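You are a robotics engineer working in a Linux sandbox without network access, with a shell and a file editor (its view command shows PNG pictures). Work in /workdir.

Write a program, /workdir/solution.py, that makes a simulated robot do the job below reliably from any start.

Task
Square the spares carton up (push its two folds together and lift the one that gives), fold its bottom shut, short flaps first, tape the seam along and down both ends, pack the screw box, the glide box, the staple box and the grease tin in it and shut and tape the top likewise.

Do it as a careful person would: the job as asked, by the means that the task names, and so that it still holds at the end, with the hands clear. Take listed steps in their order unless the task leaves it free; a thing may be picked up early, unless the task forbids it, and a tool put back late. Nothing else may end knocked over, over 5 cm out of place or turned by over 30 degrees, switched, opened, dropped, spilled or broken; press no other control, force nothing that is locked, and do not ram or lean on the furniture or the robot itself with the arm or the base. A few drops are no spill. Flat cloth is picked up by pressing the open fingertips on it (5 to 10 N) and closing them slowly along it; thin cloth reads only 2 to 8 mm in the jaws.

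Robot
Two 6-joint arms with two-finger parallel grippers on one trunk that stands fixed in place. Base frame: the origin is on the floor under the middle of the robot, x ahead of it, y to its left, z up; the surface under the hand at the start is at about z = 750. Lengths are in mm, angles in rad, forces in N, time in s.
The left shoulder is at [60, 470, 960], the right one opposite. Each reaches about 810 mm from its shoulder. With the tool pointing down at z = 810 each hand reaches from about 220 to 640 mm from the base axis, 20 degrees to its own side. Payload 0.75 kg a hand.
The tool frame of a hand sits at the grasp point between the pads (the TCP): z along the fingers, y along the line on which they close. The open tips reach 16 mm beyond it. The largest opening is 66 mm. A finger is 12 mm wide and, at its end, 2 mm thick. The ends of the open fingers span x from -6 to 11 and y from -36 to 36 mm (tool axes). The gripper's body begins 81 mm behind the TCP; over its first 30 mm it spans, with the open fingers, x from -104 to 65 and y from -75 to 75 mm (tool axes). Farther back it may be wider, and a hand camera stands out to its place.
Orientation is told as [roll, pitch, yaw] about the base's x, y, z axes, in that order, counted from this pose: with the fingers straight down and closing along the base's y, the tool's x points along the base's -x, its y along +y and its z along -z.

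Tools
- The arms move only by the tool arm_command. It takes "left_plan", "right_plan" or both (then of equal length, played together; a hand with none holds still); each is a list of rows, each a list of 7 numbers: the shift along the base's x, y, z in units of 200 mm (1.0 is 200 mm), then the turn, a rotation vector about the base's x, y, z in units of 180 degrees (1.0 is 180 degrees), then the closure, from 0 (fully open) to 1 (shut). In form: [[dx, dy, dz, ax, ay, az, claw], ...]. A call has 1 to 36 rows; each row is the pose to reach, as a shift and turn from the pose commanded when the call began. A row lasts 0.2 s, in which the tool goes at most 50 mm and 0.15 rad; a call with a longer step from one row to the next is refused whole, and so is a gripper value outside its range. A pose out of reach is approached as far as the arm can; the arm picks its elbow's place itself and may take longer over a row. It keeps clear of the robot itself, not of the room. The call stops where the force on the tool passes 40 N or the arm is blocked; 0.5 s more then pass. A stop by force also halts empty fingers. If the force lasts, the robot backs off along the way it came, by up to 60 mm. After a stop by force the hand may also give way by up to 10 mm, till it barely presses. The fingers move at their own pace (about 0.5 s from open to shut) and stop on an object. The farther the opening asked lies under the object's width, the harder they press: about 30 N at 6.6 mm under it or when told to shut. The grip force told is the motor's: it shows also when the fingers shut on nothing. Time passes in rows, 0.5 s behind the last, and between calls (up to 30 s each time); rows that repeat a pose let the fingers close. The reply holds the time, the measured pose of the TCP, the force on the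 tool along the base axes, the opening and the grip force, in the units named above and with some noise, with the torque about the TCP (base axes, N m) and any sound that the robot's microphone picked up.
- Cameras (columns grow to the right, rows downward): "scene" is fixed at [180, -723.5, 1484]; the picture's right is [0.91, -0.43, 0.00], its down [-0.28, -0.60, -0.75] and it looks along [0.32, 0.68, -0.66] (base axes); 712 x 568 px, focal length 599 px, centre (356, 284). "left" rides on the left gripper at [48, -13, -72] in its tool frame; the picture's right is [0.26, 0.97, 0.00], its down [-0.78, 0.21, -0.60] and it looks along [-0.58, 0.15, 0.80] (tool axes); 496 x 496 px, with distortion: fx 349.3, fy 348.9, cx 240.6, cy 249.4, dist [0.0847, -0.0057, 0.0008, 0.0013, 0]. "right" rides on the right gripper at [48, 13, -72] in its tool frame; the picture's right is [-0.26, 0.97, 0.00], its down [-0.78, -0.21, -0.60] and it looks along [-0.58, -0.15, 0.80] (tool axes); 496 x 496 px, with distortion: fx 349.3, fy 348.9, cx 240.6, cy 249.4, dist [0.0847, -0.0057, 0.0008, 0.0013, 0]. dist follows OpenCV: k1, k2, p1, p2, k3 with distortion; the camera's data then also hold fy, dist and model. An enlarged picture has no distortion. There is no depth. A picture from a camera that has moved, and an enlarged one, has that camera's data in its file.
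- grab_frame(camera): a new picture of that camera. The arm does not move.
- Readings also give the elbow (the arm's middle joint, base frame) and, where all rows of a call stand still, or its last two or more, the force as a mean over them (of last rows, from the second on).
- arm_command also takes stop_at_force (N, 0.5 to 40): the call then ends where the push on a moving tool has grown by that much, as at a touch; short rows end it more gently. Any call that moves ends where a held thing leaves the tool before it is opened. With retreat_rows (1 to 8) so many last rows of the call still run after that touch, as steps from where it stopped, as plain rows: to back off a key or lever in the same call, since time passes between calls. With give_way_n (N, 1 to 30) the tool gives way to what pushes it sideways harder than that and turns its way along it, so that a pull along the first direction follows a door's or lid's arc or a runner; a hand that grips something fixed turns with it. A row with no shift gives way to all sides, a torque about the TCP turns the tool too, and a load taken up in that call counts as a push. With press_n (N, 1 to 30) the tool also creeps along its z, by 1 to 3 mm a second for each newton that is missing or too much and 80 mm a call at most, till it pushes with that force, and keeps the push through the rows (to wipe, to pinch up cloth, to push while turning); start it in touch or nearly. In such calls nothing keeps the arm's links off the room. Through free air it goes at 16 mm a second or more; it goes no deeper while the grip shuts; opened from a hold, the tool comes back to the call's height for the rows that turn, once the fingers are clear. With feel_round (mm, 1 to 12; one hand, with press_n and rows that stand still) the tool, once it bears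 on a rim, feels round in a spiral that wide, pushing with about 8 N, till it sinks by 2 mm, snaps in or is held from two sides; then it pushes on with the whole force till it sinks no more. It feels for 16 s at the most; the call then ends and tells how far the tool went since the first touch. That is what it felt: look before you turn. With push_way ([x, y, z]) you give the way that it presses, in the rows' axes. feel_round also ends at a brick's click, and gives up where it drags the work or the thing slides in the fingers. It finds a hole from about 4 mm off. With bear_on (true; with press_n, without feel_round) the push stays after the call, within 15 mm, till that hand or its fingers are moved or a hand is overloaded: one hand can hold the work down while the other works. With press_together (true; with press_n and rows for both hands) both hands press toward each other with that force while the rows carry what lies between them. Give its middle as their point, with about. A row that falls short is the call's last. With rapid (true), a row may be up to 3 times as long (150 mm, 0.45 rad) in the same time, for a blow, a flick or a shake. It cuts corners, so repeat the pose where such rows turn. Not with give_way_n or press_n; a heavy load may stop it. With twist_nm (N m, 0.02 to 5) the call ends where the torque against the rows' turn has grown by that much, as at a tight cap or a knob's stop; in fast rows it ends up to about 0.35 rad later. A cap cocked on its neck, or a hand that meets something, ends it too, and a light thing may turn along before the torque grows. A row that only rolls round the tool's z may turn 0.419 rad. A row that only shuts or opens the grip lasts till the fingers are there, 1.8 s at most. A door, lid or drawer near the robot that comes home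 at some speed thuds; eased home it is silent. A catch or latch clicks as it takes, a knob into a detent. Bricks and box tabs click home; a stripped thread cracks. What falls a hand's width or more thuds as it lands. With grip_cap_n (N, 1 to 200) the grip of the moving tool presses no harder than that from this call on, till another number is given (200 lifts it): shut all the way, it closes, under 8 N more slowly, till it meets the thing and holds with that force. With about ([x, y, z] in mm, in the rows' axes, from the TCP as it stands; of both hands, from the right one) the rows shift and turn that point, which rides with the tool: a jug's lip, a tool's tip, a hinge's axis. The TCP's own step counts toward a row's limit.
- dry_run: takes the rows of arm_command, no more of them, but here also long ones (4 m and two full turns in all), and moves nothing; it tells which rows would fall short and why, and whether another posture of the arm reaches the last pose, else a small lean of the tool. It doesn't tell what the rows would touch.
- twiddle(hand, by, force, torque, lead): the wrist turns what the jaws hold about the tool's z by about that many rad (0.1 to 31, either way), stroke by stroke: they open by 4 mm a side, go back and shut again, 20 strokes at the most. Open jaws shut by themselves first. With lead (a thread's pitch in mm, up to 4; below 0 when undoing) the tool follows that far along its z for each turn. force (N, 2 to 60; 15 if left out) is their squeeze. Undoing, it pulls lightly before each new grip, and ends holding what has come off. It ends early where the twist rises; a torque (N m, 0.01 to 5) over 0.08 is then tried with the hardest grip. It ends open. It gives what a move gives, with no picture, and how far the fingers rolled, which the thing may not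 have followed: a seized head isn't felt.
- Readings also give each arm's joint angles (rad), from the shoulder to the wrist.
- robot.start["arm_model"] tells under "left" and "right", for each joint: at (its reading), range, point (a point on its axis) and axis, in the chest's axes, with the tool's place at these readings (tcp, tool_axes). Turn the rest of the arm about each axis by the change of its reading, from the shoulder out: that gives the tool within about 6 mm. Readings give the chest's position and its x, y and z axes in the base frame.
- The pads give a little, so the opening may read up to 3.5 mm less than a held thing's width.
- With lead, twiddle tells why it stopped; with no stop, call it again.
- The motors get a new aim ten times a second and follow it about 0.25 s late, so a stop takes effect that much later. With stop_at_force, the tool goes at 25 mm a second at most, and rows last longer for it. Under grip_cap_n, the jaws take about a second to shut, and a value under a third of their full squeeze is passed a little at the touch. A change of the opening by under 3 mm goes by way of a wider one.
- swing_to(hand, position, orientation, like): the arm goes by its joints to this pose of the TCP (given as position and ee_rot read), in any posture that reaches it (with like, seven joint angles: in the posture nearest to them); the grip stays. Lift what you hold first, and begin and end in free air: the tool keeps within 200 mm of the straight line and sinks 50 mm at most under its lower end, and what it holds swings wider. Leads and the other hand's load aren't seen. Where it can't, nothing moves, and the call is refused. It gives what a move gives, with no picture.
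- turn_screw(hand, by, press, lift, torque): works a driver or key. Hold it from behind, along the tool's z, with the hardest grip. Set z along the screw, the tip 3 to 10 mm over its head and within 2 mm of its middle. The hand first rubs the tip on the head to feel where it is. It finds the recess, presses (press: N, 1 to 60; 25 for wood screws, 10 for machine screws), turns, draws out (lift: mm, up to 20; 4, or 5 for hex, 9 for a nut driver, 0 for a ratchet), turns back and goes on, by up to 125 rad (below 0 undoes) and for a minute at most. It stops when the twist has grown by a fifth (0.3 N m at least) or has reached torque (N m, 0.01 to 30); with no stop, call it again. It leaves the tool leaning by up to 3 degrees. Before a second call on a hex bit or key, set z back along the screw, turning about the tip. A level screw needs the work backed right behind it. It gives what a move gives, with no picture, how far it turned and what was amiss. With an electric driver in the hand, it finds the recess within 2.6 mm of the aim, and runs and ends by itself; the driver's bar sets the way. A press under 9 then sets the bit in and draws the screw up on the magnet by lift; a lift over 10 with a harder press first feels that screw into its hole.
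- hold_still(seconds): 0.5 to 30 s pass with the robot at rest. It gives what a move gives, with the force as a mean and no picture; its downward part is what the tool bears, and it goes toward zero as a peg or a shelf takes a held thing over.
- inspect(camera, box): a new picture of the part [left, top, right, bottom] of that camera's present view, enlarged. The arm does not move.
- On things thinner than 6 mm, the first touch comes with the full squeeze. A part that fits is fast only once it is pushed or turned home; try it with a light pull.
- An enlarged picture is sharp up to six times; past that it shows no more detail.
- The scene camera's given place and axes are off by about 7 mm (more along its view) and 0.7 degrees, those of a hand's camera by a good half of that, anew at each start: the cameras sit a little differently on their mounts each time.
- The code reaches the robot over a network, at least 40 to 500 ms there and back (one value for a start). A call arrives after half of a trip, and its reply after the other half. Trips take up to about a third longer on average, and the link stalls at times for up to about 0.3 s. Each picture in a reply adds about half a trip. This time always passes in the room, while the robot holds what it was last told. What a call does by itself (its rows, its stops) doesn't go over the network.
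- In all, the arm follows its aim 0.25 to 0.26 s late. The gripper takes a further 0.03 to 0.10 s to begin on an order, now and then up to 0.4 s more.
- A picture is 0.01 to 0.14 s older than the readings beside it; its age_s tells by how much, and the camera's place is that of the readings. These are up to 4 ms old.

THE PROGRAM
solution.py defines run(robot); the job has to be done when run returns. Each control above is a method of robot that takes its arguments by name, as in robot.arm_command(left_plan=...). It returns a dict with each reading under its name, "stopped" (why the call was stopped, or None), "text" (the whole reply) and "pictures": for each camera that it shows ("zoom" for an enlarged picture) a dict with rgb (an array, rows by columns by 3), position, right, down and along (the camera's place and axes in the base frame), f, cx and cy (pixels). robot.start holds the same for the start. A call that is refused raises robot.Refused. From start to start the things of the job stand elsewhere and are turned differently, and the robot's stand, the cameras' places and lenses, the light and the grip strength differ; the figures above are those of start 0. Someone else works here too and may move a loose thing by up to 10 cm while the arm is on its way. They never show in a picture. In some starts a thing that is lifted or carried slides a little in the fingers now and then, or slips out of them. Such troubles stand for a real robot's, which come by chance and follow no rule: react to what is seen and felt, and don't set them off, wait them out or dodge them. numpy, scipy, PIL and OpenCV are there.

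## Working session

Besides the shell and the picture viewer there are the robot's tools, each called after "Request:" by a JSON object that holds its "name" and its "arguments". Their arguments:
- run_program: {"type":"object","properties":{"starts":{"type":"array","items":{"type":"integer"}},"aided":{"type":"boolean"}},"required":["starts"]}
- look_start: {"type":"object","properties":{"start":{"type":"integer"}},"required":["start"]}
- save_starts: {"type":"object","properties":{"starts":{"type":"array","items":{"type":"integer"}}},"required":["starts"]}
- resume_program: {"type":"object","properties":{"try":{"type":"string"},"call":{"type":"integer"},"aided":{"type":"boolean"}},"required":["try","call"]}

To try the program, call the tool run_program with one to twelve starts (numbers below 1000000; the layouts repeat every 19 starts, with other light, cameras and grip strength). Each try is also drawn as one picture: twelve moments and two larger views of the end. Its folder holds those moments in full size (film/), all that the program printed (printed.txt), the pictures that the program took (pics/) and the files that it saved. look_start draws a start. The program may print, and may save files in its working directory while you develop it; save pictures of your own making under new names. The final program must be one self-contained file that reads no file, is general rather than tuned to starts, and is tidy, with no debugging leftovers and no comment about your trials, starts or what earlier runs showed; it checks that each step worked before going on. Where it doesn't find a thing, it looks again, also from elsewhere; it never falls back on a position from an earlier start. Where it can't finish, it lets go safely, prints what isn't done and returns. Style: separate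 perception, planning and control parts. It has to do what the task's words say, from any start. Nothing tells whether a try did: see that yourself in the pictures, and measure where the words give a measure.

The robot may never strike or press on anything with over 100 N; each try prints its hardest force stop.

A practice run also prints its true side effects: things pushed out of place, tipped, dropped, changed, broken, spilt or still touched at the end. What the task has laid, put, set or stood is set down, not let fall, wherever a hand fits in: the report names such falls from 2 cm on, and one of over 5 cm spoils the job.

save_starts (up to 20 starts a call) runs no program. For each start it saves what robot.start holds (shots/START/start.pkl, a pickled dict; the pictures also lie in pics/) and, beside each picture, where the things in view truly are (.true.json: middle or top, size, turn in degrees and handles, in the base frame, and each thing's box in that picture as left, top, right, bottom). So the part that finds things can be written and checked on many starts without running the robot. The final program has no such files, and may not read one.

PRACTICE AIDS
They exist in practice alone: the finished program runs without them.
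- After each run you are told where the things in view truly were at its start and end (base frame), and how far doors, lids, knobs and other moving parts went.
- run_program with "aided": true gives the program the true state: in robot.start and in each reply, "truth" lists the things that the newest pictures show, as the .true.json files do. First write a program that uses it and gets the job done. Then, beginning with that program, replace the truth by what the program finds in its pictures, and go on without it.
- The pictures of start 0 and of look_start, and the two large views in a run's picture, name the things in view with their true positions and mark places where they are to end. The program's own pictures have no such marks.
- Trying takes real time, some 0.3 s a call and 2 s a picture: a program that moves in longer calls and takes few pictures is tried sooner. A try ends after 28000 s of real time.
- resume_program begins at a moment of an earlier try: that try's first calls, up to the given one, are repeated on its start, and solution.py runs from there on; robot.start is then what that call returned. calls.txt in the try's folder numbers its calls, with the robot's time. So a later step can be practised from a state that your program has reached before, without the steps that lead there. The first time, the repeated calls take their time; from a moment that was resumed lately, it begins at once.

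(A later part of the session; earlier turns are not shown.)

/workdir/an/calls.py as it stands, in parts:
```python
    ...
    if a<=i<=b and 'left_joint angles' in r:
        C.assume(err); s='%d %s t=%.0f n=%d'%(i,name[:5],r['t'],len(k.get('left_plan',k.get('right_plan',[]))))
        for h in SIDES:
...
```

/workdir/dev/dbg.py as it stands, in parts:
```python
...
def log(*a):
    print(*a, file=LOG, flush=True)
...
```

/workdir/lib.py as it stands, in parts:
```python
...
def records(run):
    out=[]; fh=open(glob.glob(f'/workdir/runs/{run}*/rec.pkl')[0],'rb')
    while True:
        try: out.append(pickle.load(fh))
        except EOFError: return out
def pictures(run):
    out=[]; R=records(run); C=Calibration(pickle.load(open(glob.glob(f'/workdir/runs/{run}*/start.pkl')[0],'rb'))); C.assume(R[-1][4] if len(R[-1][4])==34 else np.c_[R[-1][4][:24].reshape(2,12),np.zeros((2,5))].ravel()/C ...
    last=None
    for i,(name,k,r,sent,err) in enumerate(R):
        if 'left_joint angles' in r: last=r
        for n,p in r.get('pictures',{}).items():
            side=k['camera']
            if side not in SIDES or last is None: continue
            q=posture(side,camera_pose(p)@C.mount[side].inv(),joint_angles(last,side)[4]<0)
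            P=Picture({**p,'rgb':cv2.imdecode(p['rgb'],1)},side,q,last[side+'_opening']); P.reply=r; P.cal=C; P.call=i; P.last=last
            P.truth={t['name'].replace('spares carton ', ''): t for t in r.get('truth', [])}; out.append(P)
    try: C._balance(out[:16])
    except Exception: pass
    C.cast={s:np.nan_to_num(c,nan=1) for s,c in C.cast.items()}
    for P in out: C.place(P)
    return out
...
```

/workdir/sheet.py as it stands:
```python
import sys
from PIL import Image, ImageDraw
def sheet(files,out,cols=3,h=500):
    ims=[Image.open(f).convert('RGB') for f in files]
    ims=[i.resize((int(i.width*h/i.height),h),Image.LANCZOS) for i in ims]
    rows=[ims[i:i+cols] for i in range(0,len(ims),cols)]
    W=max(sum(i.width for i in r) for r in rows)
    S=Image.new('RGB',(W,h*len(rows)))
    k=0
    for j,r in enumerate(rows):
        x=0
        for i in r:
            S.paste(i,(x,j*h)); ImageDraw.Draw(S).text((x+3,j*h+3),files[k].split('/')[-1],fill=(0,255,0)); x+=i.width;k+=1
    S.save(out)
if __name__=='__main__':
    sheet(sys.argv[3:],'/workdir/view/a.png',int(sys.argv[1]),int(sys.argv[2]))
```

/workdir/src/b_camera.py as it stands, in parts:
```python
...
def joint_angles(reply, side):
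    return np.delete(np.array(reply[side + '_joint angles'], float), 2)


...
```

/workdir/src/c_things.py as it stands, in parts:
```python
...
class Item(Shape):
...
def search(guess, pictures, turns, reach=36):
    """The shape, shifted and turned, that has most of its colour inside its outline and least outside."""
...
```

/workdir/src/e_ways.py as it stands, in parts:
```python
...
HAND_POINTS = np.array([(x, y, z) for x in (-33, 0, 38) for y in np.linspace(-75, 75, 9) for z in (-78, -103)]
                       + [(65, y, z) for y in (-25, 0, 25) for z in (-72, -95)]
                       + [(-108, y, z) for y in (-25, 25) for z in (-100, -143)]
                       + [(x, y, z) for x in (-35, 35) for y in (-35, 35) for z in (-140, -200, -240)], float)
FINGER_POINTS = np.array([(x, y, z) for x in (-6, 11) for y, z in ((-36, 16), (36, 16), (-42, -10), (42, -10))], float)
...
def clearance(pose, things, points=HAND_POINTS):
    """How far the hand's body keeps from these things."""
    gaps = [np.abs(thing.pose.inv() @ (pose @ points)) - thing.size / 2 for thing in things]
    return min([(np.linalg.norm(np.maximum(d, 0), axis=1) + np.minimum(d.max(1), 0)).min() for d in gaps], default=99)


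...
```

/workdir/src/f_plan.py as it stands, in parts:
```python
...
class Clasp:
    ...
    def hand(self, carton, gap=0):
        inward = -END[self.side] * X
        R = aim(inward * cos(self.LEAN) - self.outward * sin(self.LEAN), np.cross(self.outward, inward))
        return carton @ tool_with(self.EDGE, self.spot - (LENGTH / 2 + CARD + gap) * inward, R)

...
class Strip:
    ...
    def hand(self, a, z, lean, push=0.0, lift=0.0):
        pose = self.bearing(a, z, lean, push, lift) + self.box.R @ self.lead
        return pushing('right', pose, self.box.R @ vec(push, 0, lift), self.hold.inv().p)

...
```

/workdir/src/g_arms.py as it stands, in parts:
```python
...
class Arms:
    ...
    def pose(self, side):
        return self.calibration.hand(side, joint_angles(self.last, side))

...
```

Request:
{"name": "run_program", "arguments": {"starts": [94,95,96], "aided": true}}

```text
start 94: the program ran to its end; ended at 1341 s after 693 calls; force stops 0; side effects: none; picture: runs/091_start94/film.png
truly, at the start (base frame, mm): spares carton middle [404.0, -136.0, 752.0], turned -107.0 degrees; screw box middle [449.0, 282.0, 771.0], turned 109.0 degrees; spares carton inside top [363.0, -124.0, 828.0], turned -107.0 degrees; glide box middle [321.0, 334.0, 781.0], turned 109.0 degrees; staple box middle [417.0, 368.0, 768.0], turned 109.0 degrees; grease tin middle [351.0, 247.0, 774.0], turned 109.0 degrees; spares carton left wall middle [414.0, -103.0, 758.0], turned to 2.0 degrees (shut 90.0, open 0.0); spares carton left bottom flap middle [336.0, -78.0, 758.0], turned to 0.0 degrees (shut 90.0, open 0.0); spares carton left top flap middle [493.0, -128.0, 758.0], turned to 0.0 degrees (shut 90.0, open 0.0); spares carton front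 bottom flap middle [321.0, -110.0, 752.0], turned to 0.0 degrees (shut 90.0, open 0.0); spares carton front top flap middle [486.0, -162.0, 752.0], turned to 0.0 degrees (shut 90.0, open 0.0); spares carton back wall middle [359.0, -279.0, 761.0], turned to 178.0 degrees (shut 90.0, open 0.0); spares carton back bottom flap middle [276.0, -253.0, 761.0], turned to 0.0 degrees (shut 90.0, open 0.0); spares carton back top flap middle [441.0, -305.0, 761.0], turned to 0.0 degrees (shut 90.0, open 0.0); spares carton right wall middle [348.0, -313.0, 754.0], turned to 2.0 degrees (shut 90.0, open 0.0); spares carton right bottom flap middle [269.0, -288.0, 754.0], turned to -0.0 degrees (shut 90.0, open 0.0)
truly, at the end (base frame, mm): spares carton middle [419.0, -102.0, 800.0], turned -55.0 degrees; spares carton right top flap middle [400.0, -210.0, 844.0], turned to 90.3 degrees (shut 90.0, open 0.0); spares carton back top flap middle [329.0, -174.0, 848.0], turned to 90.1 degrees (shut 90.0, open 0.0); spares carton front top flap middle [388.0, -124.0, 848.0], turned to 90.3 degrees (shut 90.0, open 0.0)
truly, parts that move: spares carton left wall turns from 90 (shut) to 0 (open) degrees: 2 at the start, 2 to 135 on the way, 87.5 at the end; spares carton left bottom flap turns from 90 (shut) to 0 (open) degrees: 0 at the start, 0 to 157 on the way, 89.7 at the end; spares carton left top flap turns from 90 (shut) to 0 (open) degrees: 0 at the start, 0 to 92.1 on the way, 90 at the end; spares carton front bottom flap turns from 90 (shut) to 0 (open) degrees: 0 at the start, 0 to 90.4 on the way, 90 at the end; spares carton front top flap turns from 90 (shut) to 0 (open) degrees: 0 at the start, -41.6 to 90.3 on the way, 90.3 at the end; spares carton back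 wall turns from 90 (shut) to 0 (open) degrees: 178 at the start, 45 to 178 on the way, 92.5 at the end; spares carton back bottom flap turns from 90 (shut) to 0 (open) degrees: 0 at the start, 0 to 90.4 on the way, 90 at the end; spares carton back top flap turns from 90 (shut) to 0 (open) degrees: 0 at the start, -41 to 90.3 on the way, 90.1 at the end
Trouble on try 1 to pack the screw box: stopped in row 4 (left hand): the held thing left the tool; the commanded pose is now the measured one
Trouble on try 2 to pack the screw box: test drop
Trouble on try 3 to pack the screw box: test drop
Trouble on try 1 to pack the glide box: test drop
Trouble on try 1 to pack the staple box: test drop
Trouble on try 1 to pack the grease tin: test drop
The carton is packed, shut and taped.

start 95: the program ran to its end; ended at 1301 s after 674 calls; force stops 0; side effects: none; picture: runs/091_start95/film.png
truly, at the start (base frame, mm): spares carton middle [442.0, -150.0, 752.0], turned -101.0 degrees; screw box middle [449.0, 157.0, 771.0], turned 64.0 degrees; spares carton inside top [401.0, -142.0, 828.0], turned -101.0 degrees; glide box middle [397.0, 285.0, 781.0], turned 64.0 degrees; staple box middle [488.0, 240.0, 768.0], turned 64.0 degrees; grease tin middle [356.0, 203.0, 774.0], turned 64.0 degrees; spares carton left bottom flap middle [368.0, -100.0, 758.0], turned to 0.0 degrees (shut 90.0, open 0.0); spares carton front bottom flap middle [357.0, -133.0, 752.0], turned to 0.0 degrees (shut 90.0, open 0.0); spares carton left wall middle [449.0, -115.0, 758.0], turned to 2.0 degrees (shut 90.0, open 0.0); spares carton back bottom flap middle [329.0, -280.0, 761.0], turned to 0.0 degrees (shut 90.0, open 0.0); picking tray middle [423.0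, 221.0, 757.0], turned 64.0 degrees; spares carton back wall middle [413.0, -297.0, 761.0], turned to 178.0 degrees (shut 90.0, open 0.0); spares carton right bottom flap middle [326.0, -316.0, 754.0], turned to -0.0 degrees (shut 90.0, open 0.0); spares carton left top flap middle [530.0, -131.0, 758.0], turned to 0.0 degrees (shut 90.0, open 0.0); spares carton front top flap middle [527.0, -166.0, 752.0], turned to 0.0 degrees (shut 90.0, open 0.0); spares carton right wall middle [407.0, -332.0, 754.0], turned to 2.0 degrees (shut 90.0, open 0.0)
truly, at the end (base frame, mm): spares carton middle [453.0, -90.0, 800.0], turned -48.0 degrees; spares carton right top flap middle [444.0, -194.0, 844.0], turned to 90.0 degrees (shut 90.0, open 0.0); spares carton back top flap middle [364.0, -164.0, 848.0], turned to 90.1 degrees (shut 90.0, open 0.0); spares carton front top flap middle [424.0, -116.0, 848.0], turned to 90.3 degrees (shut 90.0, open 0.0)
truly, parts that move: spares carton left bottom flap turns from 90 (shut) to 0 (open) degrees: 0 at the start, 0 to 156.4 on the way, 89.7 at the end; spares carton front bottom flap turns from 90 (shut) to 0 (open) degrees: 0 at the start, -1.5 to 90.3 on the way, 90 at the end; spares carton left wall turns from 90 (shut) to 0 (open) degrees: 2 at the start, 2 to 135 on the way, 91.6 at the end; spares carton back bottom flap turns from 90 (shut) to 0 (open) degrees: 0 at the start, -1.5 to 90.3 on the way, 90 at the end; spares carton back wall turns from 90 (shut) to 0 (open) degrees: 178 at the start, 45 to 178 on the way, 88.4 at the end; spares carton right bottom flap turns from 90 (shut) to 0 (open) degrees: -0 at the start, -0 to 159.4 on the way, 89.7 at the end; spares carton left top flap turns from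 90 (shut) to 0 (open) degrees: 0 at the start, 0 to 92.1 on the way, 90 at the end; spares carton front top flap turns from 90 (shut) to 0 (open) degrees: 0 at the start, -41.6 to 90.4 on the way, 90.3 at the end
Trouble on try 1 to pack the screw box: test drop
Trouble on try 2 to pack the screw box: test drop
Trouble on try 1 to pack the glide box: test drop
Trouble on try 1 to pack the staple box: test drop
Trouble on try 1 to pack the grease tin: test drop
The carton is packed, shut and taped.

start 96: the program ran to its end; ended at 1333 s after 675 calls; force stops 0; side effects: none; picture: runs/091_start96/film.png
truly, at the start (base frame, mm): spares carton middle [429.0, -150.0, 752.0], turned -90.0 degrees; screw box middle [361.0, 214.0, 771.0], turned -26.0 degrees; spares carton inside top [387.0, -150.0, 828.0], turned -90.0 degrees; glide box middle [489.0, 268.0, 781.0], turned -26.0 degrees; staple box middle [445.0, 176.0, 768.0], turned -26.0 degrees; grease tin middle [406.0, 308.0, 774.0], turned -26.0 degrees; picking tray middle [425.0, 241.0, 757.0], turned -26.0 degrees; spares carton front bottom flap middle [343.0, -150.0, 752.0], turned to 0.0 degrees (shut 90.0, open 0.0); spares carton left bottom flap middle [347.0, -115.0, 758.0], turned to 0.0 degrees (shut 90.0, open 0.0); spares carton left wall middle [429.0, -115.0, 758.0], turned to 2.0 degrees (shut 90.0, open 0.0); spares carton back bottom flap middle [343.0, -300.0, 761.0], turned to 0.0 degrees (shut 90.0, open 0.0); spares carton back wall middle [429.0, -300.0, 761.0], turned to 178.0 degrees (shut 90.0, open 0.0); spares carton left top flap middle [512.0, -115.0, 758.0], turned to 0.0 degrees (shut 90.0, open 0.0); spares carton front top flap middle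 [516.0, -150.0, 752.0], turned to 0.0 degrees (shut 90.0, open 0.0); spares carton back top flap middle [516.0, -300.0, 761.0], turned to 0.0 degrees (shut 90.0, open 0.0); cross-head screwdriver middle [666.0, 150.0, 764.0], turned -95.0 degrees
truly, at the end (base frame, mm): spares carton middle [447.0, -98.0, 800.0], turned -53.0 degrees; spares carton right top flap middle [430.0, -205.0, 844.0], turned to 90.1 degrees (shut 90.0, open 0.0); spares carton back top flap middle [357.0, -171.0, 848.0], turned to 90.1 degrees (shut 90.0, open 0.0); spares carton front top flap middle [416.0, -121.0, 848.0], turned to 90.3 degrees (shut 90.0, open 0.0)
truly, parts that move: spares carton front bottom flap turns from 90 (shut) to 0 (open) degrees: 0 at the start, 0 to 90.3 on the way, 90 at the end; spares carton left bottom flap turns from 90 (shut) to 0 (open) degrees: 0 at the start, 0 to 155.7 on the way, 89.7 at the end; spares carton left wall turns from 90 (shut) to 0 (open) degrees: 2 at the start, 2 to 135 on the way, 88.5 at the end; spares carton back bottom flap turns from 90 (shut) to 0 (open) degrees: 0 at the start, 0 to 90.3 on the way, 90 at the end; spares carton back wall turns from 90 (shut) to 0 (open) degrees: 178 at the start, 45 to 178 on the way, 91.5 at the end; spares carton left top flap turns from 90 (shut) to 0 (open) degrees: 0 at the start, 0 to 92.1 on the way, 90 at the end; spares carton front top flap turns from 90 (shut) to 0 (open) degrees: 0 at the start, -43.3 to 90.3 on the way, 90.3 at the end; spares carton back top flap turns from 90 (shut) to 0 (open) degrees: 0 at the start, -42.5 to 90.3 on the way, 90.1 at the end
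Trouble on try 1 to pack the screw box: test drop
Trouble on try 2 to pack the screw box: test drop
Trouble on try 1 to pack the glide box: test drop
Trouble on try 1 to pack the staple box: test drop
Trouble on try 1 to pack the grease tin: test drop
The carton is packed, shut and taped.
```

```bash
cd /workdir && for s in 94 95; do echo == $s; sed -n '/pack the screw box 0/,/fold the top/p' runs/091_start$s/log.txt | grep -v "see carton\| t=[0-9]* | l" | cut -c1-130; done; cat an/inside.py an/final.py
```

```text
== 94
== pack the screw box 0 t=622 c=288
    see screw box [458,281,753,19] m=0.78 d=0.9 | true 449,282,771 yaw 199 t=633 c=291
    conf screw box [461,282,753,-161] m=0.74 d=0.2 | true 449,282,771 yaw 199 t=638 c=294
      ! stopped 645.2 stopped in row 4 (left hand): the held thing left the tool; the commanded pose is now the measured one
   TROUBLE Slip('stopped in row 4 (left hand): the held thing left the tool; the commanded pose is now the measured one') t=645 c=
== pack the screw box 1 t=660 c=310
    see screw box [459,280,752,21] m=0.78 d=0.8 | true 449,281,771 yaw 202 t=671 c=313
    conf screw box [460,281,752,-159] m=0.75 d=0.2 | true 449,281,771 yaw 202 t=676 c=316
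   (test: dropped)
   TROUBLE Slip('test drop') t=693 c=326 @ set_down:1975 < leave_on_stand:1779 < pack:1788 < <lambda>:1596
== pack the screw box 2 t=705 c=333
    see screw box [124,2,833,-90] m=0.77 d=0.9 | true 119,3,850 yaw 90 t=716 c=336
    conf screw box [125,6,834,-90] m=0.73 d=0.2 | true 119,3,850 yaw 90 t=720 c=339
   (test: dropped)
   TROUBLE Slip('test drop') t=736 c=350 @ set_down:1975 < stow:1804 < pack:1791 < <lambda>:1596
== pack the screw box 3 t=749 c=357
    see screw box [379,-159,754,-55] m=0.90 d=0.7 | true 375,-157,774 yaw 125 t=759 c=360
== pack the glide box 0 t=763 c=363
    see glide box [330,335,753,19] m=0.76 d=0.8 | true 321,334,781 yaw 199 t=774 c=366
    conf glide box [330,335,752,-161] m=0.79 d=0.3 | true 321,334,781 yaw 199 t=779 c=369
    set_down done 2.5  t=795 c=380
    see glide box [125,-4,833,-90] m=0.80 d=0.7 | true 120,-4,860 yaw 91 t=810 c=386
    conf glide box [125,-5,834,-90] m=0.97 d=0.3 | true 120,-4,860 yaw 91 t=813 c=389
   (test: dropped)
   TROUBLE Slip('test drop') t=829 c=401 @ set_down:1975 < stow:1804 < pack:1791 < <lambda>:1596
== pack the glide box 1 t=842 c=408
    see glide box [327,-92,756,-55] m=0.92 d=0.6 | true 321,-91,785 yaw 125 t=852 c=411
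== pack the staple box 0 t=856 c=414
    see staple box [427,367,752,18] m=0.79 d=0.9 | true 417,368,768 yaw 199 t=868 c=417
    conf staple box [428,368,752,-161] m=0.94 d=0.2 | true 417,368,768 yaw 199 t=873 c=420
    set_down done 0.2  t=892 c=433
    see staple box [126,-1,833,-90] m=0.79 d=0.9 | true 121,0,847 yaw 91 t=906 c=439
    conf staple box [126,-1,834,-90] m=0.97 d=0.3 | true 121,0,847 yaw 91 t=910 c=442
   (test: dropped)
   TROUBLE Slip('test drop') t=924 c=453 @ set_down:1975 < stow:1804 < pack:1791 < <lambda>:1596
== pack the staple box 1 t=936 c=460
    see staple box [340,-105,813,-55] m=0.60 d=0.8 | true 335,-102,826 yaw 126 t=945 c=463
    see staple box [340,-105,813,-55] m=0.61 d=0.7 | true 335,-102,826 yaw 126 t=948 c=465
    conf staple box [339,-105,813,-55] m=0.77 d=0.4 | true 335,-102,826 yaw 126 t=955 c=468
    set_down done 0.2  t=972 c=483
    conf staple box [330,-94,813,-54] m=0.94 d=0.8 | true 326,-92,826 yaw 126 t=976 c=487
== pack the grease tin 0 t=980 c=490
    see grease tin [360,248,753,2] m=0.76 d=1.0 | true 351,247,774 yaw 109 t=990 c=493
    conf grease tin [360,247,752,133] m=0.72 d=0.4 | true 351,247,774 yaw 109 t=994 c=496
    set_down done -1.2  t=1011 c=509
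    see grease tin [125,-2,831,-96] m=0.93 d=0.7 | true 120,-2,853 yaw 66 t=1025 c=515
    conf grease tin [125,-2,832,-90] m=0.87 d=0.3 | true 120,-2,853 yaw 66 t=1029 c=518
   (test: dropped)
   TROUBLE Slip('test drop') t=1044 c=529 @ set_down:1975 < stow:1804 < pack:1791 < <lambda>:1596
== pack the grease tin 1 t=1058 c=536
    see grease tin [379,-161,789,-56] m=0.82 d=0.9 | true 375,-159,811 yaw 102 t=1068 c=539
    conf grease tin [378,-162,790,-50] m=0.73 d=0.3 | true 375,-159,811 yaw 102 t=1074 c=542
    set_down done -1.7  t=1091 c=557
    conf grease tin [369,-151,791,-53] m=0.88 d=0.5 | true 365,-149,810 yaw 96 t=1095 c=561
== fold the top shut 0 t=1099 c=564
== 95
== pack the screw box 0 t=616 c=284
    see screw box [450,160,753,-26] m=0.77 d=0.9 | true 449,157,771 yaw 154 t=626 c=287
    conf screw box [453,159,752,154] m=0.74 d=0.2 | true 449,157,771 yaw 154 t=630 c=290
   (test: dropped)
   TROUBLE Slip('test drop') t=645 c=300 @ set_down:1975 < leave_on_stand:1779 < pack:1788 < <lambda>:1596
== pack the screw box 1 t=657 c=307
    see screw box [123,-1,832,-90] m=0.79 d=0.8 | true 123,1,850 yaw 90 t=669 c=310
    conf screw box [124,3,833,-90] m=0.73 d=0.2 | true 123,1,850 yaw 90 t=672 c=313
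   (test: dropped)
   TROUBLE Slip('test drop') t=688 c=324 @ set_down:1975 < stow:1804 < pack:1791 < <lambda>:1596
== pack the screw box 2 t=702 c=331
    see screw box [399,-165,754,-54] m=0.92 d=0.7 | true 397,-166,774 yaw 126 t=712 c=334
== pack the glide box 0 t=716 c=337
    see glide box [397,288,752,-26] m=0.77 d=0.9 | true 397,285,781 yaw 154 t=727 c=340
    conf glide box [397,288,752,154] m=0.78 d=0.2 | true 397,285,781 yaw 154 t=731 c=343
    set_down done -2.0  t=750 c=356
    see glide box [125,-4,832,-90] m=0.82 d=0.7 | true 125,-2,860 yaw 90 t=765 c=362
    conf glide box [125,-4,832,-90] m=0.97 d=0.2 | true 125,-2,860 yaw 90 t=768 c=365
   (test: dropped)
   TROUBLE Slip('test drop') t=783 c=377 @ set_down:1975 < stow:1804 < pack:1791 < <lambda>:1596
== pack the glide box 1 t=796 c=384
    see glide box [344,-94,756,-54] m=0.95 d=0.6 | true 342,-94,785 yaw 126 t=806 c=387
== pack the staple box 0 t=810 c=390
    see staple box [488,244,753,-26] m=0.77 d=1.0 | true 488,240,768 yaw 154 t=821 c=393
    conf staple box [490,243,752,154] m=0.94 d=0.2 | true 488,240,768 yaw 154 t=825 c=396
    set_down done -2.4  t=844 c=409
    see staple box [125,0,833,-90] m=0.75 d=0.6 | true 125,-4,847 yaw 90 t=858 c=415
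    conf staple box [125,-6,832,-90] m=0.97 d=0.4 | true 125,-4,847 yaw 90 t=862 c=418
   (test: dropped)
   TROUBLE Slip('test drop') t=877 c=429 @ set_down:1975 < stow:1804 < pack:1791 < <lambda>:1596
== pack the staple box 1 t=889 c=436
    see staple box [358,-110,812,-54] m=0.95 d=0.6 | true 357,-109,826 yaw 126 t=898 c=439
    conf staple box [357,-110,812,-54] m=0.88 d=0.3 | true 357,-109,826 yaw 126 t=904 c=442
    set_down done -0.0  t=920 c=457
    conf staple box [347,-100,813,-54] m=0.94 d=0.8 | true 346,-99,826 yaw 126 t=924 c=461
== pack the grease tin 0 t=928 c=464
    see grease tin [356,206,753,-7] m=0.63 d=1.0 | true 356,203,774 yaw 64 t=938 c=467
    conf grease tin [357,206,751,140] m=0.65 d=0.4 | true 356,203,774 yaw 64 t=942 c=470
    set_down done -4.7  t=960 c=483
    see grease tin [124,-3,831,-97] m=0.93 d=0.8 | true 124,-3,853 yaw 11 t=974 c=489
    conf grease tin [125,-3,830,-90] m=0.91 d=0.3 | true 124,-3,853 yaw 11 t=978 c=492
   (test: dropped)
   TROUBLE Slip('test drop') t=994 c=503 @ set_down:1975 < stow:1804 < pack:1791 < <lambda>:1596
== pack the grease tin 1 t=1007 c=510
    see grease tin [399,-166,790,-53] m=0.79 d=0.9 | true 397,-166,811 yaw 46 t=1018 c=513
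    conf grease tin [397,-166,790,-59] m=0.74 d=0.3 | true 397,-166,811 yaw 46 t=1024 c=516
    set_down done -4.3  t=1041 c=531
    conf grease tin [386,-156,790,-49] m=0.85 d=0.5 | true 385,-155,810 yaw 51 t=1044 c=535
== fold the top shut 0 t=1048 c=538
from lib import *
ims=[]
for d in [d for r in sys.argv[1:] for d in sorted(glob.glob(f'/workdir/runs/{r}*'))]:
    F=sorted(glob.glob(d+'/pics/*.png'),key=lambda f:int(os.path.basename(f).split('_')[0])); s=''.join(os.path.basename(f).split('_')[1][0] for f in F)
    i=s.rfind('lrrlrrrlll'); i=i if i>0 else s.rfind('lrrlr')
    a=cv2.imread(F[i])[::-1,::-1,::-1].copy(); b=cv2.imread(sorted(glob.glob(d+'/film/*.png'))[-1])[:,:,::-1]
    cv2.putText(a,d.split('start')[1],(10,40),0,1.2,(255,255,0),3); ims+=[a,b[60:,100:612]]
grid(ims,6,250)
from lib import *
from multiprocessing import Pool
S0=pickle.load(open(sorted(glob.glob('/workdir/runs/086*/start.pkl'))[0],'rb'))
def load(d):
    C=Calibration(S0); out=[]
    for f in sorted(glob.glob(d+'/pics/*.png'),key=lambda f:int(os.path.basename(f).split('_')[0])):
        n,side=os.path.basename(f)[:-4].split('_')[:2]
        if side not in SIDES or int(n)==0: continue
        p=json.load(open(f[:-3]+'json')); q=posture(side,camera_pose(p)@C.mount[side].inv())
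        P=Picture({**p,'rgb':cv2.imread(f)[:,:,::-1]},side,q,66); P.call=int(n); out.append(C.place(P))
    C.fit(out[:16]); flat=discover(Carton(0,0,-90,True,False,2),out[:16])
    for _ in range(2): C.anchor(flat,out[:16]); flat=refine(flat.opened(2),out[:16])
    for P in out: C.place(P)
    return out,Bench(flat.opened(90).pose)
def ortho(c,p,o,u,v,nu,nv):
    g=o+np.arange(nu)[None,:,None]*u+np.arange(nv)[:,None,None]*v
    px=p.project(c.pose@g).astype(np.float32); return cv2.remap(p.rgb,px[...,0],px[...,1],cv2.INTER_CUBIC)
def one(d):
    P,B=load(d); sides=''.join(p.side[0] for p in P); ims=[]; txt=[]
    for i in range(22,len(P)-1):
        if sides[i-3:i+2]=='llllr' and P[i].call-P[i-1].call>30:
            Q=P[i:i+2]; w=B.work_place(800); c=recognise([Carton(*w.p[:2],-50,False,b,90,(90,)*4) for b in (False,True)],Q)
            if c is None: txt.append('none'); continue
            im=np.hstack([ortho(c,Q[0],vec(-113.5,-80,-55),Y,Z,160,110).transpose(1,0,2)[::-1],ortho(c,Q[0],vec(-125,80,51.5),X,-Y,250,160),ortho(c,Q[1],vec(113.5,80,55),-Z,-Y,110,160)])
            im=np.ascontiguousarray(im[20:140]); im[60,::6]=0; cv2.putText(im,d.split('start')[1]+('top' if c.lower_shut else 'bot'),(115,14),0,.45,(0,0,255),1); ims.append(im); txt.append(str(np.round(tape_cover(c,Q),2)))
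    return d,ims,txt
if __name__=='__main__':
    ds=[d for r in sys.argv[1:] for d in sorted(glob.glob(f'/workdir/runs/{r}*'))]
    ims=[]
    for d,i,t in Pool(4).map(one,ds): print(d[14:],t); ims+=i
    grid(ims,2,180 if len(ims)<14 else 140)
```

```bash
cd /workdir && ./py an/final.py 091; cp view/a.png view/b.png; python3 sheet.py 3 330 runs/091_start9*/film/$(ls runs/091_start94/film | tail -1); ls runs/091_start94/film
```

```text
091_start94 ['[1. 1. 1.]', '[1. 1. 1.]']
091_start95 ['[1. 1. 1.]', '[1. 1. 1.]']
091_start96 ['[1. 1. 1.]', '[1. 1. 1.]']
00_0s.png
01_70s.png
02_155s.png
03_235s.png
04_388s.png
05_524s.png
06_645s.png
07_736s.png
08_924s.png
09_1091s.png
10_1279s.png
11_1341s.png
```

View /workdir/view/b.png

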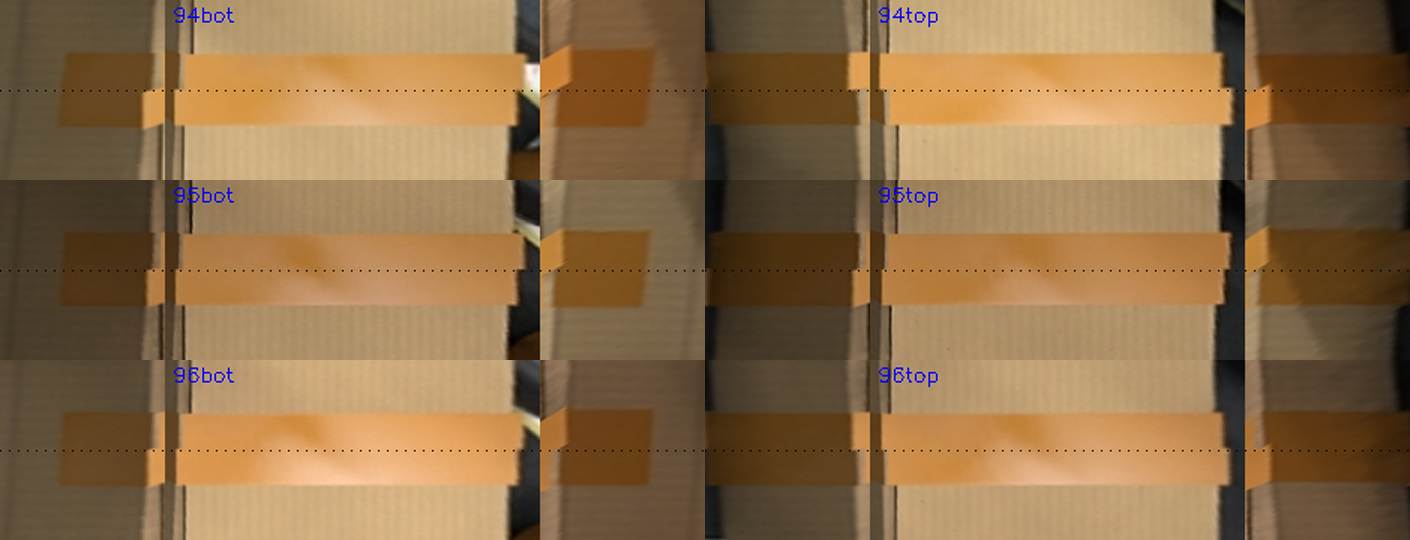

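View /workdir/runs/091_start95/film.png

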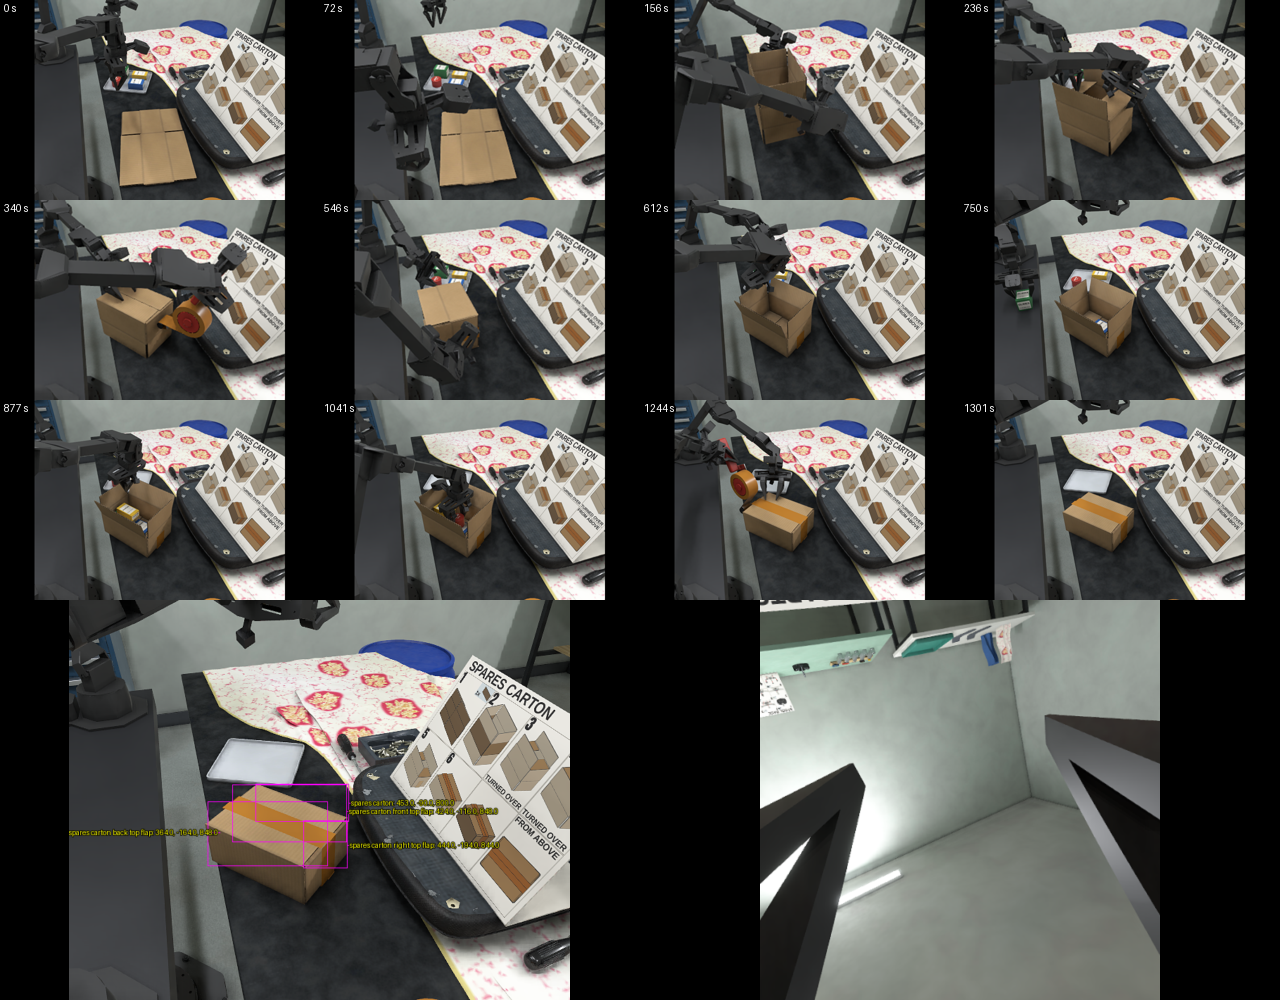

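```bash
cd /workdir && cp -r src old/src_091 && python3 - <<'E'
import glob,re
n=0
for d in sorted(glob.glob('runs/08*')+glob.glob('runs/09*')+glob.glob('runs/07[5-9]*')):
    try: L=open(d+'/log.txt').read().split('\n')
    except: continue
    first={};out=[]
    for l in L:
        m=re.search(r'(disc|see|conf) (tape gun|\w+ box|grease tin) .*\| true ([-\d]+),([-\d]+),([-\d]+)',l)
        if m:
            p=tuple(map(int,m.groups()[2:])); k=m[2]
            if m[1]=='disc': first.setdefault(k,p)
            elif k in first and first[k]:
                dd=((p[0]-first[k][0])**2+(p[1]-first[k][1])**2)**.5
                if dd>3: out.append((k,round(dd)))
                if m[1]=='conf': first[k]=None
    if first: n+=1
    if out: print(d,out)
print(n)
E
grep -h "Trouble" runs/08[5-9]*/printed.txt runs/08[5-9]*/log.txt | cut -c1-130 | sort | uniq -c
```

```text
runs/086_start63 [('grease tin', 18), ('grease tin', 18)]
53
      1    TROUBLE Trouble('left hand out of reach, approached as far as the arm can') t=569 c=250 @ move:1143 < together:1148 < slide:133
      2    TROUBLE Trouble('stopped in row 14 (right hand): the force on the tool passed its limit at 40 N (the readings are from after th
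      1    TROUBLE Trouble('stopped in row 14 (right hand): the force on the tool passed its limit at 42 N (the readings are from after th
      1    TROUBLE Trouble('the fold has not given') t=109 c=53 @ lift_fold:1329 < square_up:1660
      1    TROUBLE Trouble('the glide box was not found') t=652 c=312 @ find:1262 < see_item:1630 < _lost:1931 < pack:1750 < <lambda>:1560
      1    TROUBLE Trouble('the glide box was not found') t=654 c=321 @ find:1262 < see_item:1630 < _lost:1931 < pack:1750 < <lambda>:1560
      1    TROUBLE Trouble('the glide box was not found') t=717 c=347 @ find:1262 < see_item:1630 < _lost:1931 < pack:1750 < <lambda>:1560
      1    TROUBLE Trouble('the glide box was not found') t=775 c=320 @ find:1262 < see_item:1630 < _lost:1931 < pack:1750 < <lambda>:1560
      1    TROUBLE Trouble('the grease tin was not found') t=821 c=430 @ find:1262 < see_item:1630 < _lost:1931 < pack:1750 < <lambda>:156
      1    TROUBLE Trouble('the grease tin was not found') t=837 c=422 @ find:1262 < see_item:1630 < _lost:1931 < pack:1750 < <lambda>:156
      1    TROUBLE Trouble('the grease tin was not found') t=891 c=456 @ find:1262 < see_item:1630 < _lost:1931 < pack:1750 < <lambda>:156
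      1    TROUBLE Trouble('the grease tin was not found') t=977 c=427 @ find:1262 < see_item:1630 < _lost:1931 < pack:1750 < <lambda>:156
      1    TROUBLE Trouble('the tape gun is not where it was seen') t=1121 c=511 @ confirm:1247 < fetch_gun:1669 < tape:1683 < <lambda>:15
      2 Trouble on try 1 to pack the glide box: stopped in row 4 (left hand): the held thing left the tool; the commanded pose is now the 
      4 Trouble on try 1 to pack the glide box: the glide box was not found
      4 Trouble on try 1 to pack the grease tin: the grease tin was not found
      1 Trouble on try 1 to pack the staple box: stopped in row 4 (left hand): the held thing left the tool; the commanded pose is now the
      1 Trouble on try 1 to place it for packing: left hand out of reach, approached as far as the arm can
      1 Trouble on try 1 to square the carton up: the fold has not given
      1 Trouble on try 1 to stand it upright: stopped in row 14 (right hand): the force on the tool passed its limit at 40 N (the readings
      1 Trouble on try 1 to tape the top: stopped in row 10 (right hand): the held thing left the tool; the commanded pose is now the meas
      1 Trouble on try 1 to tape the top: stopped in row 2 (right hand): the held thing left the tool; the commanded pose is now the measu
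      1 Trouble on try 1 to tape the top: the tape gun is not where it was seen
      1 Trouble on try 2 to stand it upright: stopped in row 14 (right hand): the force on the tool passed its limit at 42 N (the readings
      1 Trouble on try 3 to stand it upright: stopped in row 14 (right hand): the force on the tool passed its limit at 40 N (the readings
```

```bash
cd /workdir && grep -n "grease tin\|TROUBLE\|!" runs/086_start63/log.txt | cut -c1-170; grep -l "not where it was seen" runs/08*/log.txt; grep -B6 -A12 "gun is not where" runs/08[5-8]*/log.txt | cut -c1-190 | head -40
```

```text
7:    disc grease tin [450,58,753,-7] m=0.90 d=0.4 | true 450,55,774 yaw 166
88:== pack the grease tin 0 t=837 c=394
89:    see grease tin [444,75,752,-9] m=0.68 d=0.9 | true 444,72,774 yaw 164 t=844 c=396
90:    conf grease tin [445,75,752,141] m=0.81 d=0.4 | true 444,72,774 yaw 164 t=848 c=398
92:    see grease tin [126,-2,831,-88] m=0.93 d=0.7 | true 126,0,853 yaw 113 t=878 c=416
93:    conf grease tin [126,-2,832,-83] m=0.85 d=0.3 | true 126,0,853 yaw 113 t=881 c=418
95:    conf grease tin [388,-153,791,-59] m=0.86 d=0.5 | true 387,-153,810 yaw 142 t=906 c=436
runs/086_start68/log.txt
runs/086_start68/log.txt-    short right 90
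runs/086_start68/log.txt-    fold_long_flaps done   t=1092 c=501
runs/086_start68/log.txt-    see carton [329,-149,749,-54,92,73,88,48,48] m=0.83 d=0.3 Sc | true 326,-150,800 yaw -55 lw88 lbf90 fbf90 ltf89 ftf49 bbf90 btf50 rtf90 rbf90 t=1097 c=505
runs/086_start68/log.txt-== tape the top 0 t=1097 c=505
runs/086_start68/log.txt-    see tape gun [409,-566,750,1] m=0.60 d=0.9 | true 400,-566,781 yaw 1.0 t=1109 c=507
runs/086_start68/log.txt-    see tape gun [409,-566,751,2] m=0.74 d=0.6 | true 400,-566,781 yaw 1.0 t=1113 c=509
runs/086_start68/log.txt:   TROUBLE Trouble('the tape gun is not where it was seen') t=1121 c=511 @ confirm:1247 < fetch_gun:1669 < tape:1683 < <lambda>:1535
runs/086_start68/log.txt-     t=1121 | l p=249,39,1083 e=-1,0,1 a=0.3 F=3,-7,3 o=65.4 | r p=315,-596,830 e=0,0,-1 a=0.2 F=1,-1,4 o=66.1
runs/086_start68/log.txt-    see carton [329,-149,749,-54,92,74,88,48,48] m=0.83 d=0.3 Sc | true 326,-150,800 yaw -55 lw88 lbf90 fbf90 ltf89 ftf49 bbf90 btf50 rtf90 rbf90 t=1144 c=519
runs/086_start68/log.txt-== tape the top 1 t=1144 c=519
runs/086_start68/log.txt-    see tape gun [410,-566,750,1] m=0.61 d=0.9 | true 400,-566,781 yaw 1.0 t=1156 c=521
runs/086_start68/log.txt-    see tape gun [409,-566,751,2] m=0.77 d=0.6 | true 400,-566,781 yaw 1.0 t=1160 c=523
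runs/086_start68/log.txt-    conf tape gun [407,-565,753,1] m=0.44 d=0.4 | true 400,-566,781 yaw 1.0 t=1167 c=525
runs/086_start68/log.txt-    take_gun done   t=1181 c=530
runs/086_start68/log.txt-    hold [-203.2, 35.3, -10.3] [0.6, -0.7, -0.9] t=1200 c=537
runs/086_start68/log.txt-    see carton [328,-147,751,-54,93,73,88,48,48] m=0.86 d=0.4 Sc | true 326,-150,800 yaw -55 lw88 lbf90 fbf90 ltf89 ftf49 bbf90 btf50 rtf90 rbf90 t=1204 c=539
runs/086_start68/log.txt-      ~ 1225.8 heard: rip
runs/086_start68/log.txt-      ~ 1228.3 heard: rip
runs/086_start68/log.txt-      ~ 1234.5 heard: rip
```

```bash
cd /workdir && cat > /tmp/a.py <<'E'
from lib import *
R=records('086_start63'); last={}
t=0
for i,(name,k,r,sent,err) in enumerate(R):
    t=r.get('t',t)
    for x in r.get('truth',[]):
        if x['name'] in ('grease tin','picking tray','screw box','glide box','staple box'):
            c=tuple(np.round(x['centre']))
            if x['name'] in last and np.linalg.norm(np.subtract(c,last[x['name']][0]))>1.5 and t<700: print(x['name'],last[x['name']],'->',c,i,t)
            last[x['name']]=(c,i,t)
E
./py /tmp/a.py; grep "^==" runs/086_start63/log.txt | head -14; sed -n 1,12p runs/086_start63/log.txt | cut -c1-150
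```

```text
grease tin ((np.float64(450.0), np.float64(55.0), np.float64(774.0)), 227, 549.6) -> (np.float64(452.0), np.float64(54.0), np.float64(776.0)) 228 553.2
grease tin ((np.float64(452.0), np.float64(54.0), np.float64(776.0)), 228, 553.2) -> (np.float64(445.0), np.float64(68.0), np.float64(774.0)) 229 555.9
grease tin ((np.float64(445.0), np.float64(68.0), np.float64(774.0)), 229, 555.9) -> (np.float64(444.0), np.float64(72.0), np.float64(774.0)) 230 557.0
glide box ((np.float64(360.0), np.float64(79.0), np.float64(781.0)), 265, 627.4) -> (np.float64(361.0), np.float64(80.0), np.float64(846.0)) 266 628.9
glide box ((np.float64(361.0), np.float64(80.0), np.float64(846.0)), 266, 628.9) -> (np.float64(125.0), np.float64(2.0), np.float64(909.0)) 267 633.3
glide box ((np.float64(125.0), np.float64(2.0), np.float64(909.0)), 267, 633.3) -> (np.float64(125.0), np.float64(2.0), np.float64(889.0)) 268 634.5
glide box ((np.float64(125.0), np.float64(2.0), np.float64(889.0)), 268, 634.5) -> (np.float64(125.0), np.float64(0.0), np.float64(872.0)) 269 635.4
glide box ((np.float64(125.0), np.float64(0.0), np.float64(872.0)), 269, 635.4) -> (np.float64(126.0), np.float64(0.0), np.float64(867.0)) 270 636.8
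glide box ((np.float64(126.0), np.float64(0.0), np.float64(867.0)), 270, 636.8) -> (np.float64(126.0), np.float64(0.0), np.float64(864.0)) 271 637.9
glide box ((np.float64(126.0), np.float64(0.0), np.float64(864.0)), 271, 637.9) -> (np.float64(126.0), np.float64(0.0), np.float64(861.0)) 272 639.2
glide box ((np.float64(126.0), np.float64(0.0), np.float64(860.0)), 285, 660.2) -> (np.float64(126.0), np.float64(2.0), np.float64(930.0)) 286 661.8
glide box ((np.float64(126.0), np.float64(2.0), np.float64(930.0)), 286, 661.8) -> (np.float64(355.0), np.float64(-105.0), np.float64(969.0)) 287 665.5
glide box ((np.float64(355.0), np.float64(-105.0), np.float64(969.0)), 287, 665.5) -> (np.float64(352.0), np.float64(-107.0), np.float64(893.0)) 288 667.0
glide box ((np.float64(352.0), np.float64(-107.0), np.float64(893.0)), 288, 667.0) -> (np.float64(351.0), np.float64(-103.0), np.float64(817.0)) 289 668.6
glide box ((np.float64(351.0), np.float64(-103.0), np.float64(817.0)), 289, 668.6) -> (np.float64(342.0), np.float64(-92.0), np.float64(796.0)) 290 669.7
glide box ((np.float64(342.0), np.float64(-92.0), np.float64(796.0)), 290, 669.7) -> (np.float64(343.0), np.float64(-91.0), np.float64(792.0)) 291 671.0
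glide box ((np.float64(343.0), np.float64(-91.0), np.float64(792.0)), 291, 671.0) -> (np.float64(343.0), np.float64(-91.0), np.float64(788.0)) 292 672.1
glide box ((np.float64(343.0), np.float64(-91.0), np.float64(788.0)), 292, 672.1) -> (np.float64(344.0), np.float64(-91.0), np.float64(785.0)) 293 673.2
== find the things 0 t=0 c=0
== square the carton up 0 t=92 c=33
== stand it bottom up 0 t=144 c=60
== place it for folding 0 t=199 c=79
== fold the bottom shut 0 t=248 c=98
== tape the bottom 0 t=306 c=136
== lay it on its side 0 t=468 c=199
== stand it upright 0 t=521 c=219
== place it for packing 0 t=572 c=238
== open its flaps wide 0 t=594 c=249
== pack the glide box 0 t=612 c=258
== pack the screw box 0 t=684 c=303
== pack the staple box 0 t=760 c=348
== pack the grease tin 0 t=837 c=394
== find the things 0 t=0 c=0
    survey doubt 2.4 t=44 c=26
    disc carton [434,-273,751,-90,3,0,0,0,0] m=0.90 d=0.2 Lo
    disc glide box [360,79,753,77] m=0.79 d=0.4 | true 361,78,781 yaw 256
    disc screw box [475,159,753,76] m=0.80 d=0.4 | true 475,156,771 yaw 256
    disc staple box [385,179,753,76] m=0.80 d=0.4 | true 386,177,768 yaw 256
    disc grease tin [450,58,753,-7] m=0.90 d=0.4 | true 450,55,774 yaw 166
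    disc tape gun [503,-622,751,0] m=0.87 d=0.9 | true 495,-620,779 yaw 0.0
    see carton [433,-274,750,-90,2,0,0,0,0] m=0.82 d=0.3 Lo | true 429,-275,756 yaw -90  t=92 c=33
== square the carton up 0 t=92 c=33
    lift_fold done  [0.9, 1.6] t=121 c=50
    overbend done   t=138 c=56
```

```bash
cd /workdir && cat > /tmp/a.py <<'E'
from lib import *
R=records('086_start63'); C=pictures('086_start63')[0].cal
tin=Item('grease tin',450,55,753.5,0)
for i in range(219,234):
    name,k,r,sent,err=R[i]
    if 'left_joint angles' not in r: print(i,name); continue
    h=C.hand('left',joint_angles(r,'left'))
    T={x['name'].replace('spares carton ',''):x for x in r.get('truth',[])}
    pts=h@HAND_POINTS; d=np.linalg.norm(pts-tin.pose.p,axis=1)
    print(i,name,r['t'],len(k.get('left_plan',[])),h.p.round(),'clr',round(clearance(h,[tin])),round(clearance(h,[tin],FINGER_POINTS)),HAND_POINTS[d.argmin()],pts[d.argmin()].round(),T.get('grease tin',{}).get('centre'),T.get('left wall',{}).get('centre'))
E
./py /tmp/a.py; ls runs/086_start63/*.jpg | sed -n 8,14p; ls runs/086_start63/film
```

```text
219 arm_command 527.0 18 [ 436.  239. 1291.] clr 487 498 [ 65. -25. -72.] [ 353.  261. 1241.] [450.0, 55.0, 774.0] None
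220 swing_to 528.8 0 [ 416.  262. 1435.] clr 568 645 [ 65. -25. -95.] [ 364.  261. 1329.] [450.0, 55.0, 774.0] None
221 swing_to 530.6 0 [ 416.  262. 1434.] clr 567 644 [ 65. -25. -95.] [ 365.  261. 1328.] [450.0, 55.0, 774.0] None
222 arm_command 537.3 29 [354.  28. 898.] clr 115 100 [ 65. -25. -72.] [348. 123. 869.] [450.0, 55.0, 774.0] [378.0, -31.0, 828.0]
223 arm_command 538.4 2 [357.   6. 858.] clr 84 83 [ 65. -25. -72.] [351. 102. 829.] [450.0, 55.0, 774.0] [378.0, -31.0, 828.0]
224 arm_command 539.3 1 [358.  -4. 859.] clr 81 87 [ 65. -25. -72.] [352.  91. 830.] [450.0, 55.0, 774.0] [378.0, -31.0, 828.0]
225 arm_command 540.2 1 [358.  -5. 860.] clr 81 87 [ 65. -25. -72.] [352.  91. 830.] [450.0, 55.0, 774.0] [378.0, -31.0, 828.0]
226 arm_command 542.5 7 [363. -11. 864.] clr 79 88 [ 65. -25. -72.] [356.  84. 832.] [450.0, 55.0, 774.0] [382.0, -30.0, 829.0]
227 arm_command 549.6 31 [420.  -3. 941.] clr 112 119 [ 38.  75. -78.] [483.  86. 906.] [450.0, 55.0, 774.0] [388.0, -25.0, 923.0]
228 arm_command 553.2 14 [421.  -7. 828.] clr 6 22 [ 38.    56.25 -78.  ] [467.  81. 803.] [452.0, 54.0, 776.0] [388.0, -27.0, 810.0]
229 arm_command 555.9 10 [408.   9. 827.] clr 16 8 [ 38.    56.25 -78.  ] [459.  96. 802.] [445.0, 68.0, 774.0] [387.0, -28.0, 800.0]
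230 arm_command 557.0 2 [410.  35. 866.] clr 57 38 [ 38.  75. -78.] [474. 124. 831.] [444.0, 72.0, 774.0] [387.0, -28.0, 800.0]
231 grab_frame
232 arm_command 564.1 29 [ 407.  256. 1443.] clr 568 651 [ 65. -25. -95.] [ 360.  256. 1335.] [444.0, 72.0, 774.0] None
233 swing_to 565.9 0 [ 439.  245. 1283.] clr 483 492 [ 65. -25. -72.] [ 354.  266. 1234.] [444.0, 72.0, 774.0] None
runs/086_start63/v08_lay_strip.jpg
runs/086_start63/v09_put_gun.jpg
runs/086_start63/v10_carry.jpg
runs/086_start63/v11_carry.jpg
runs/086_start63/v12_slide.jpg
runs/086_start63/v13_splay_long_flaps.jpg
runs/086_start63/v14_set_down.jpg
00_0s.png
01_85s.png
02_138s.png
03_219s.png
04_302s.png
05_445s.png
06_591s.png
07_676s.png
08_751s.png
09_902s.png
10_1028s.png
11_1177s.png
```

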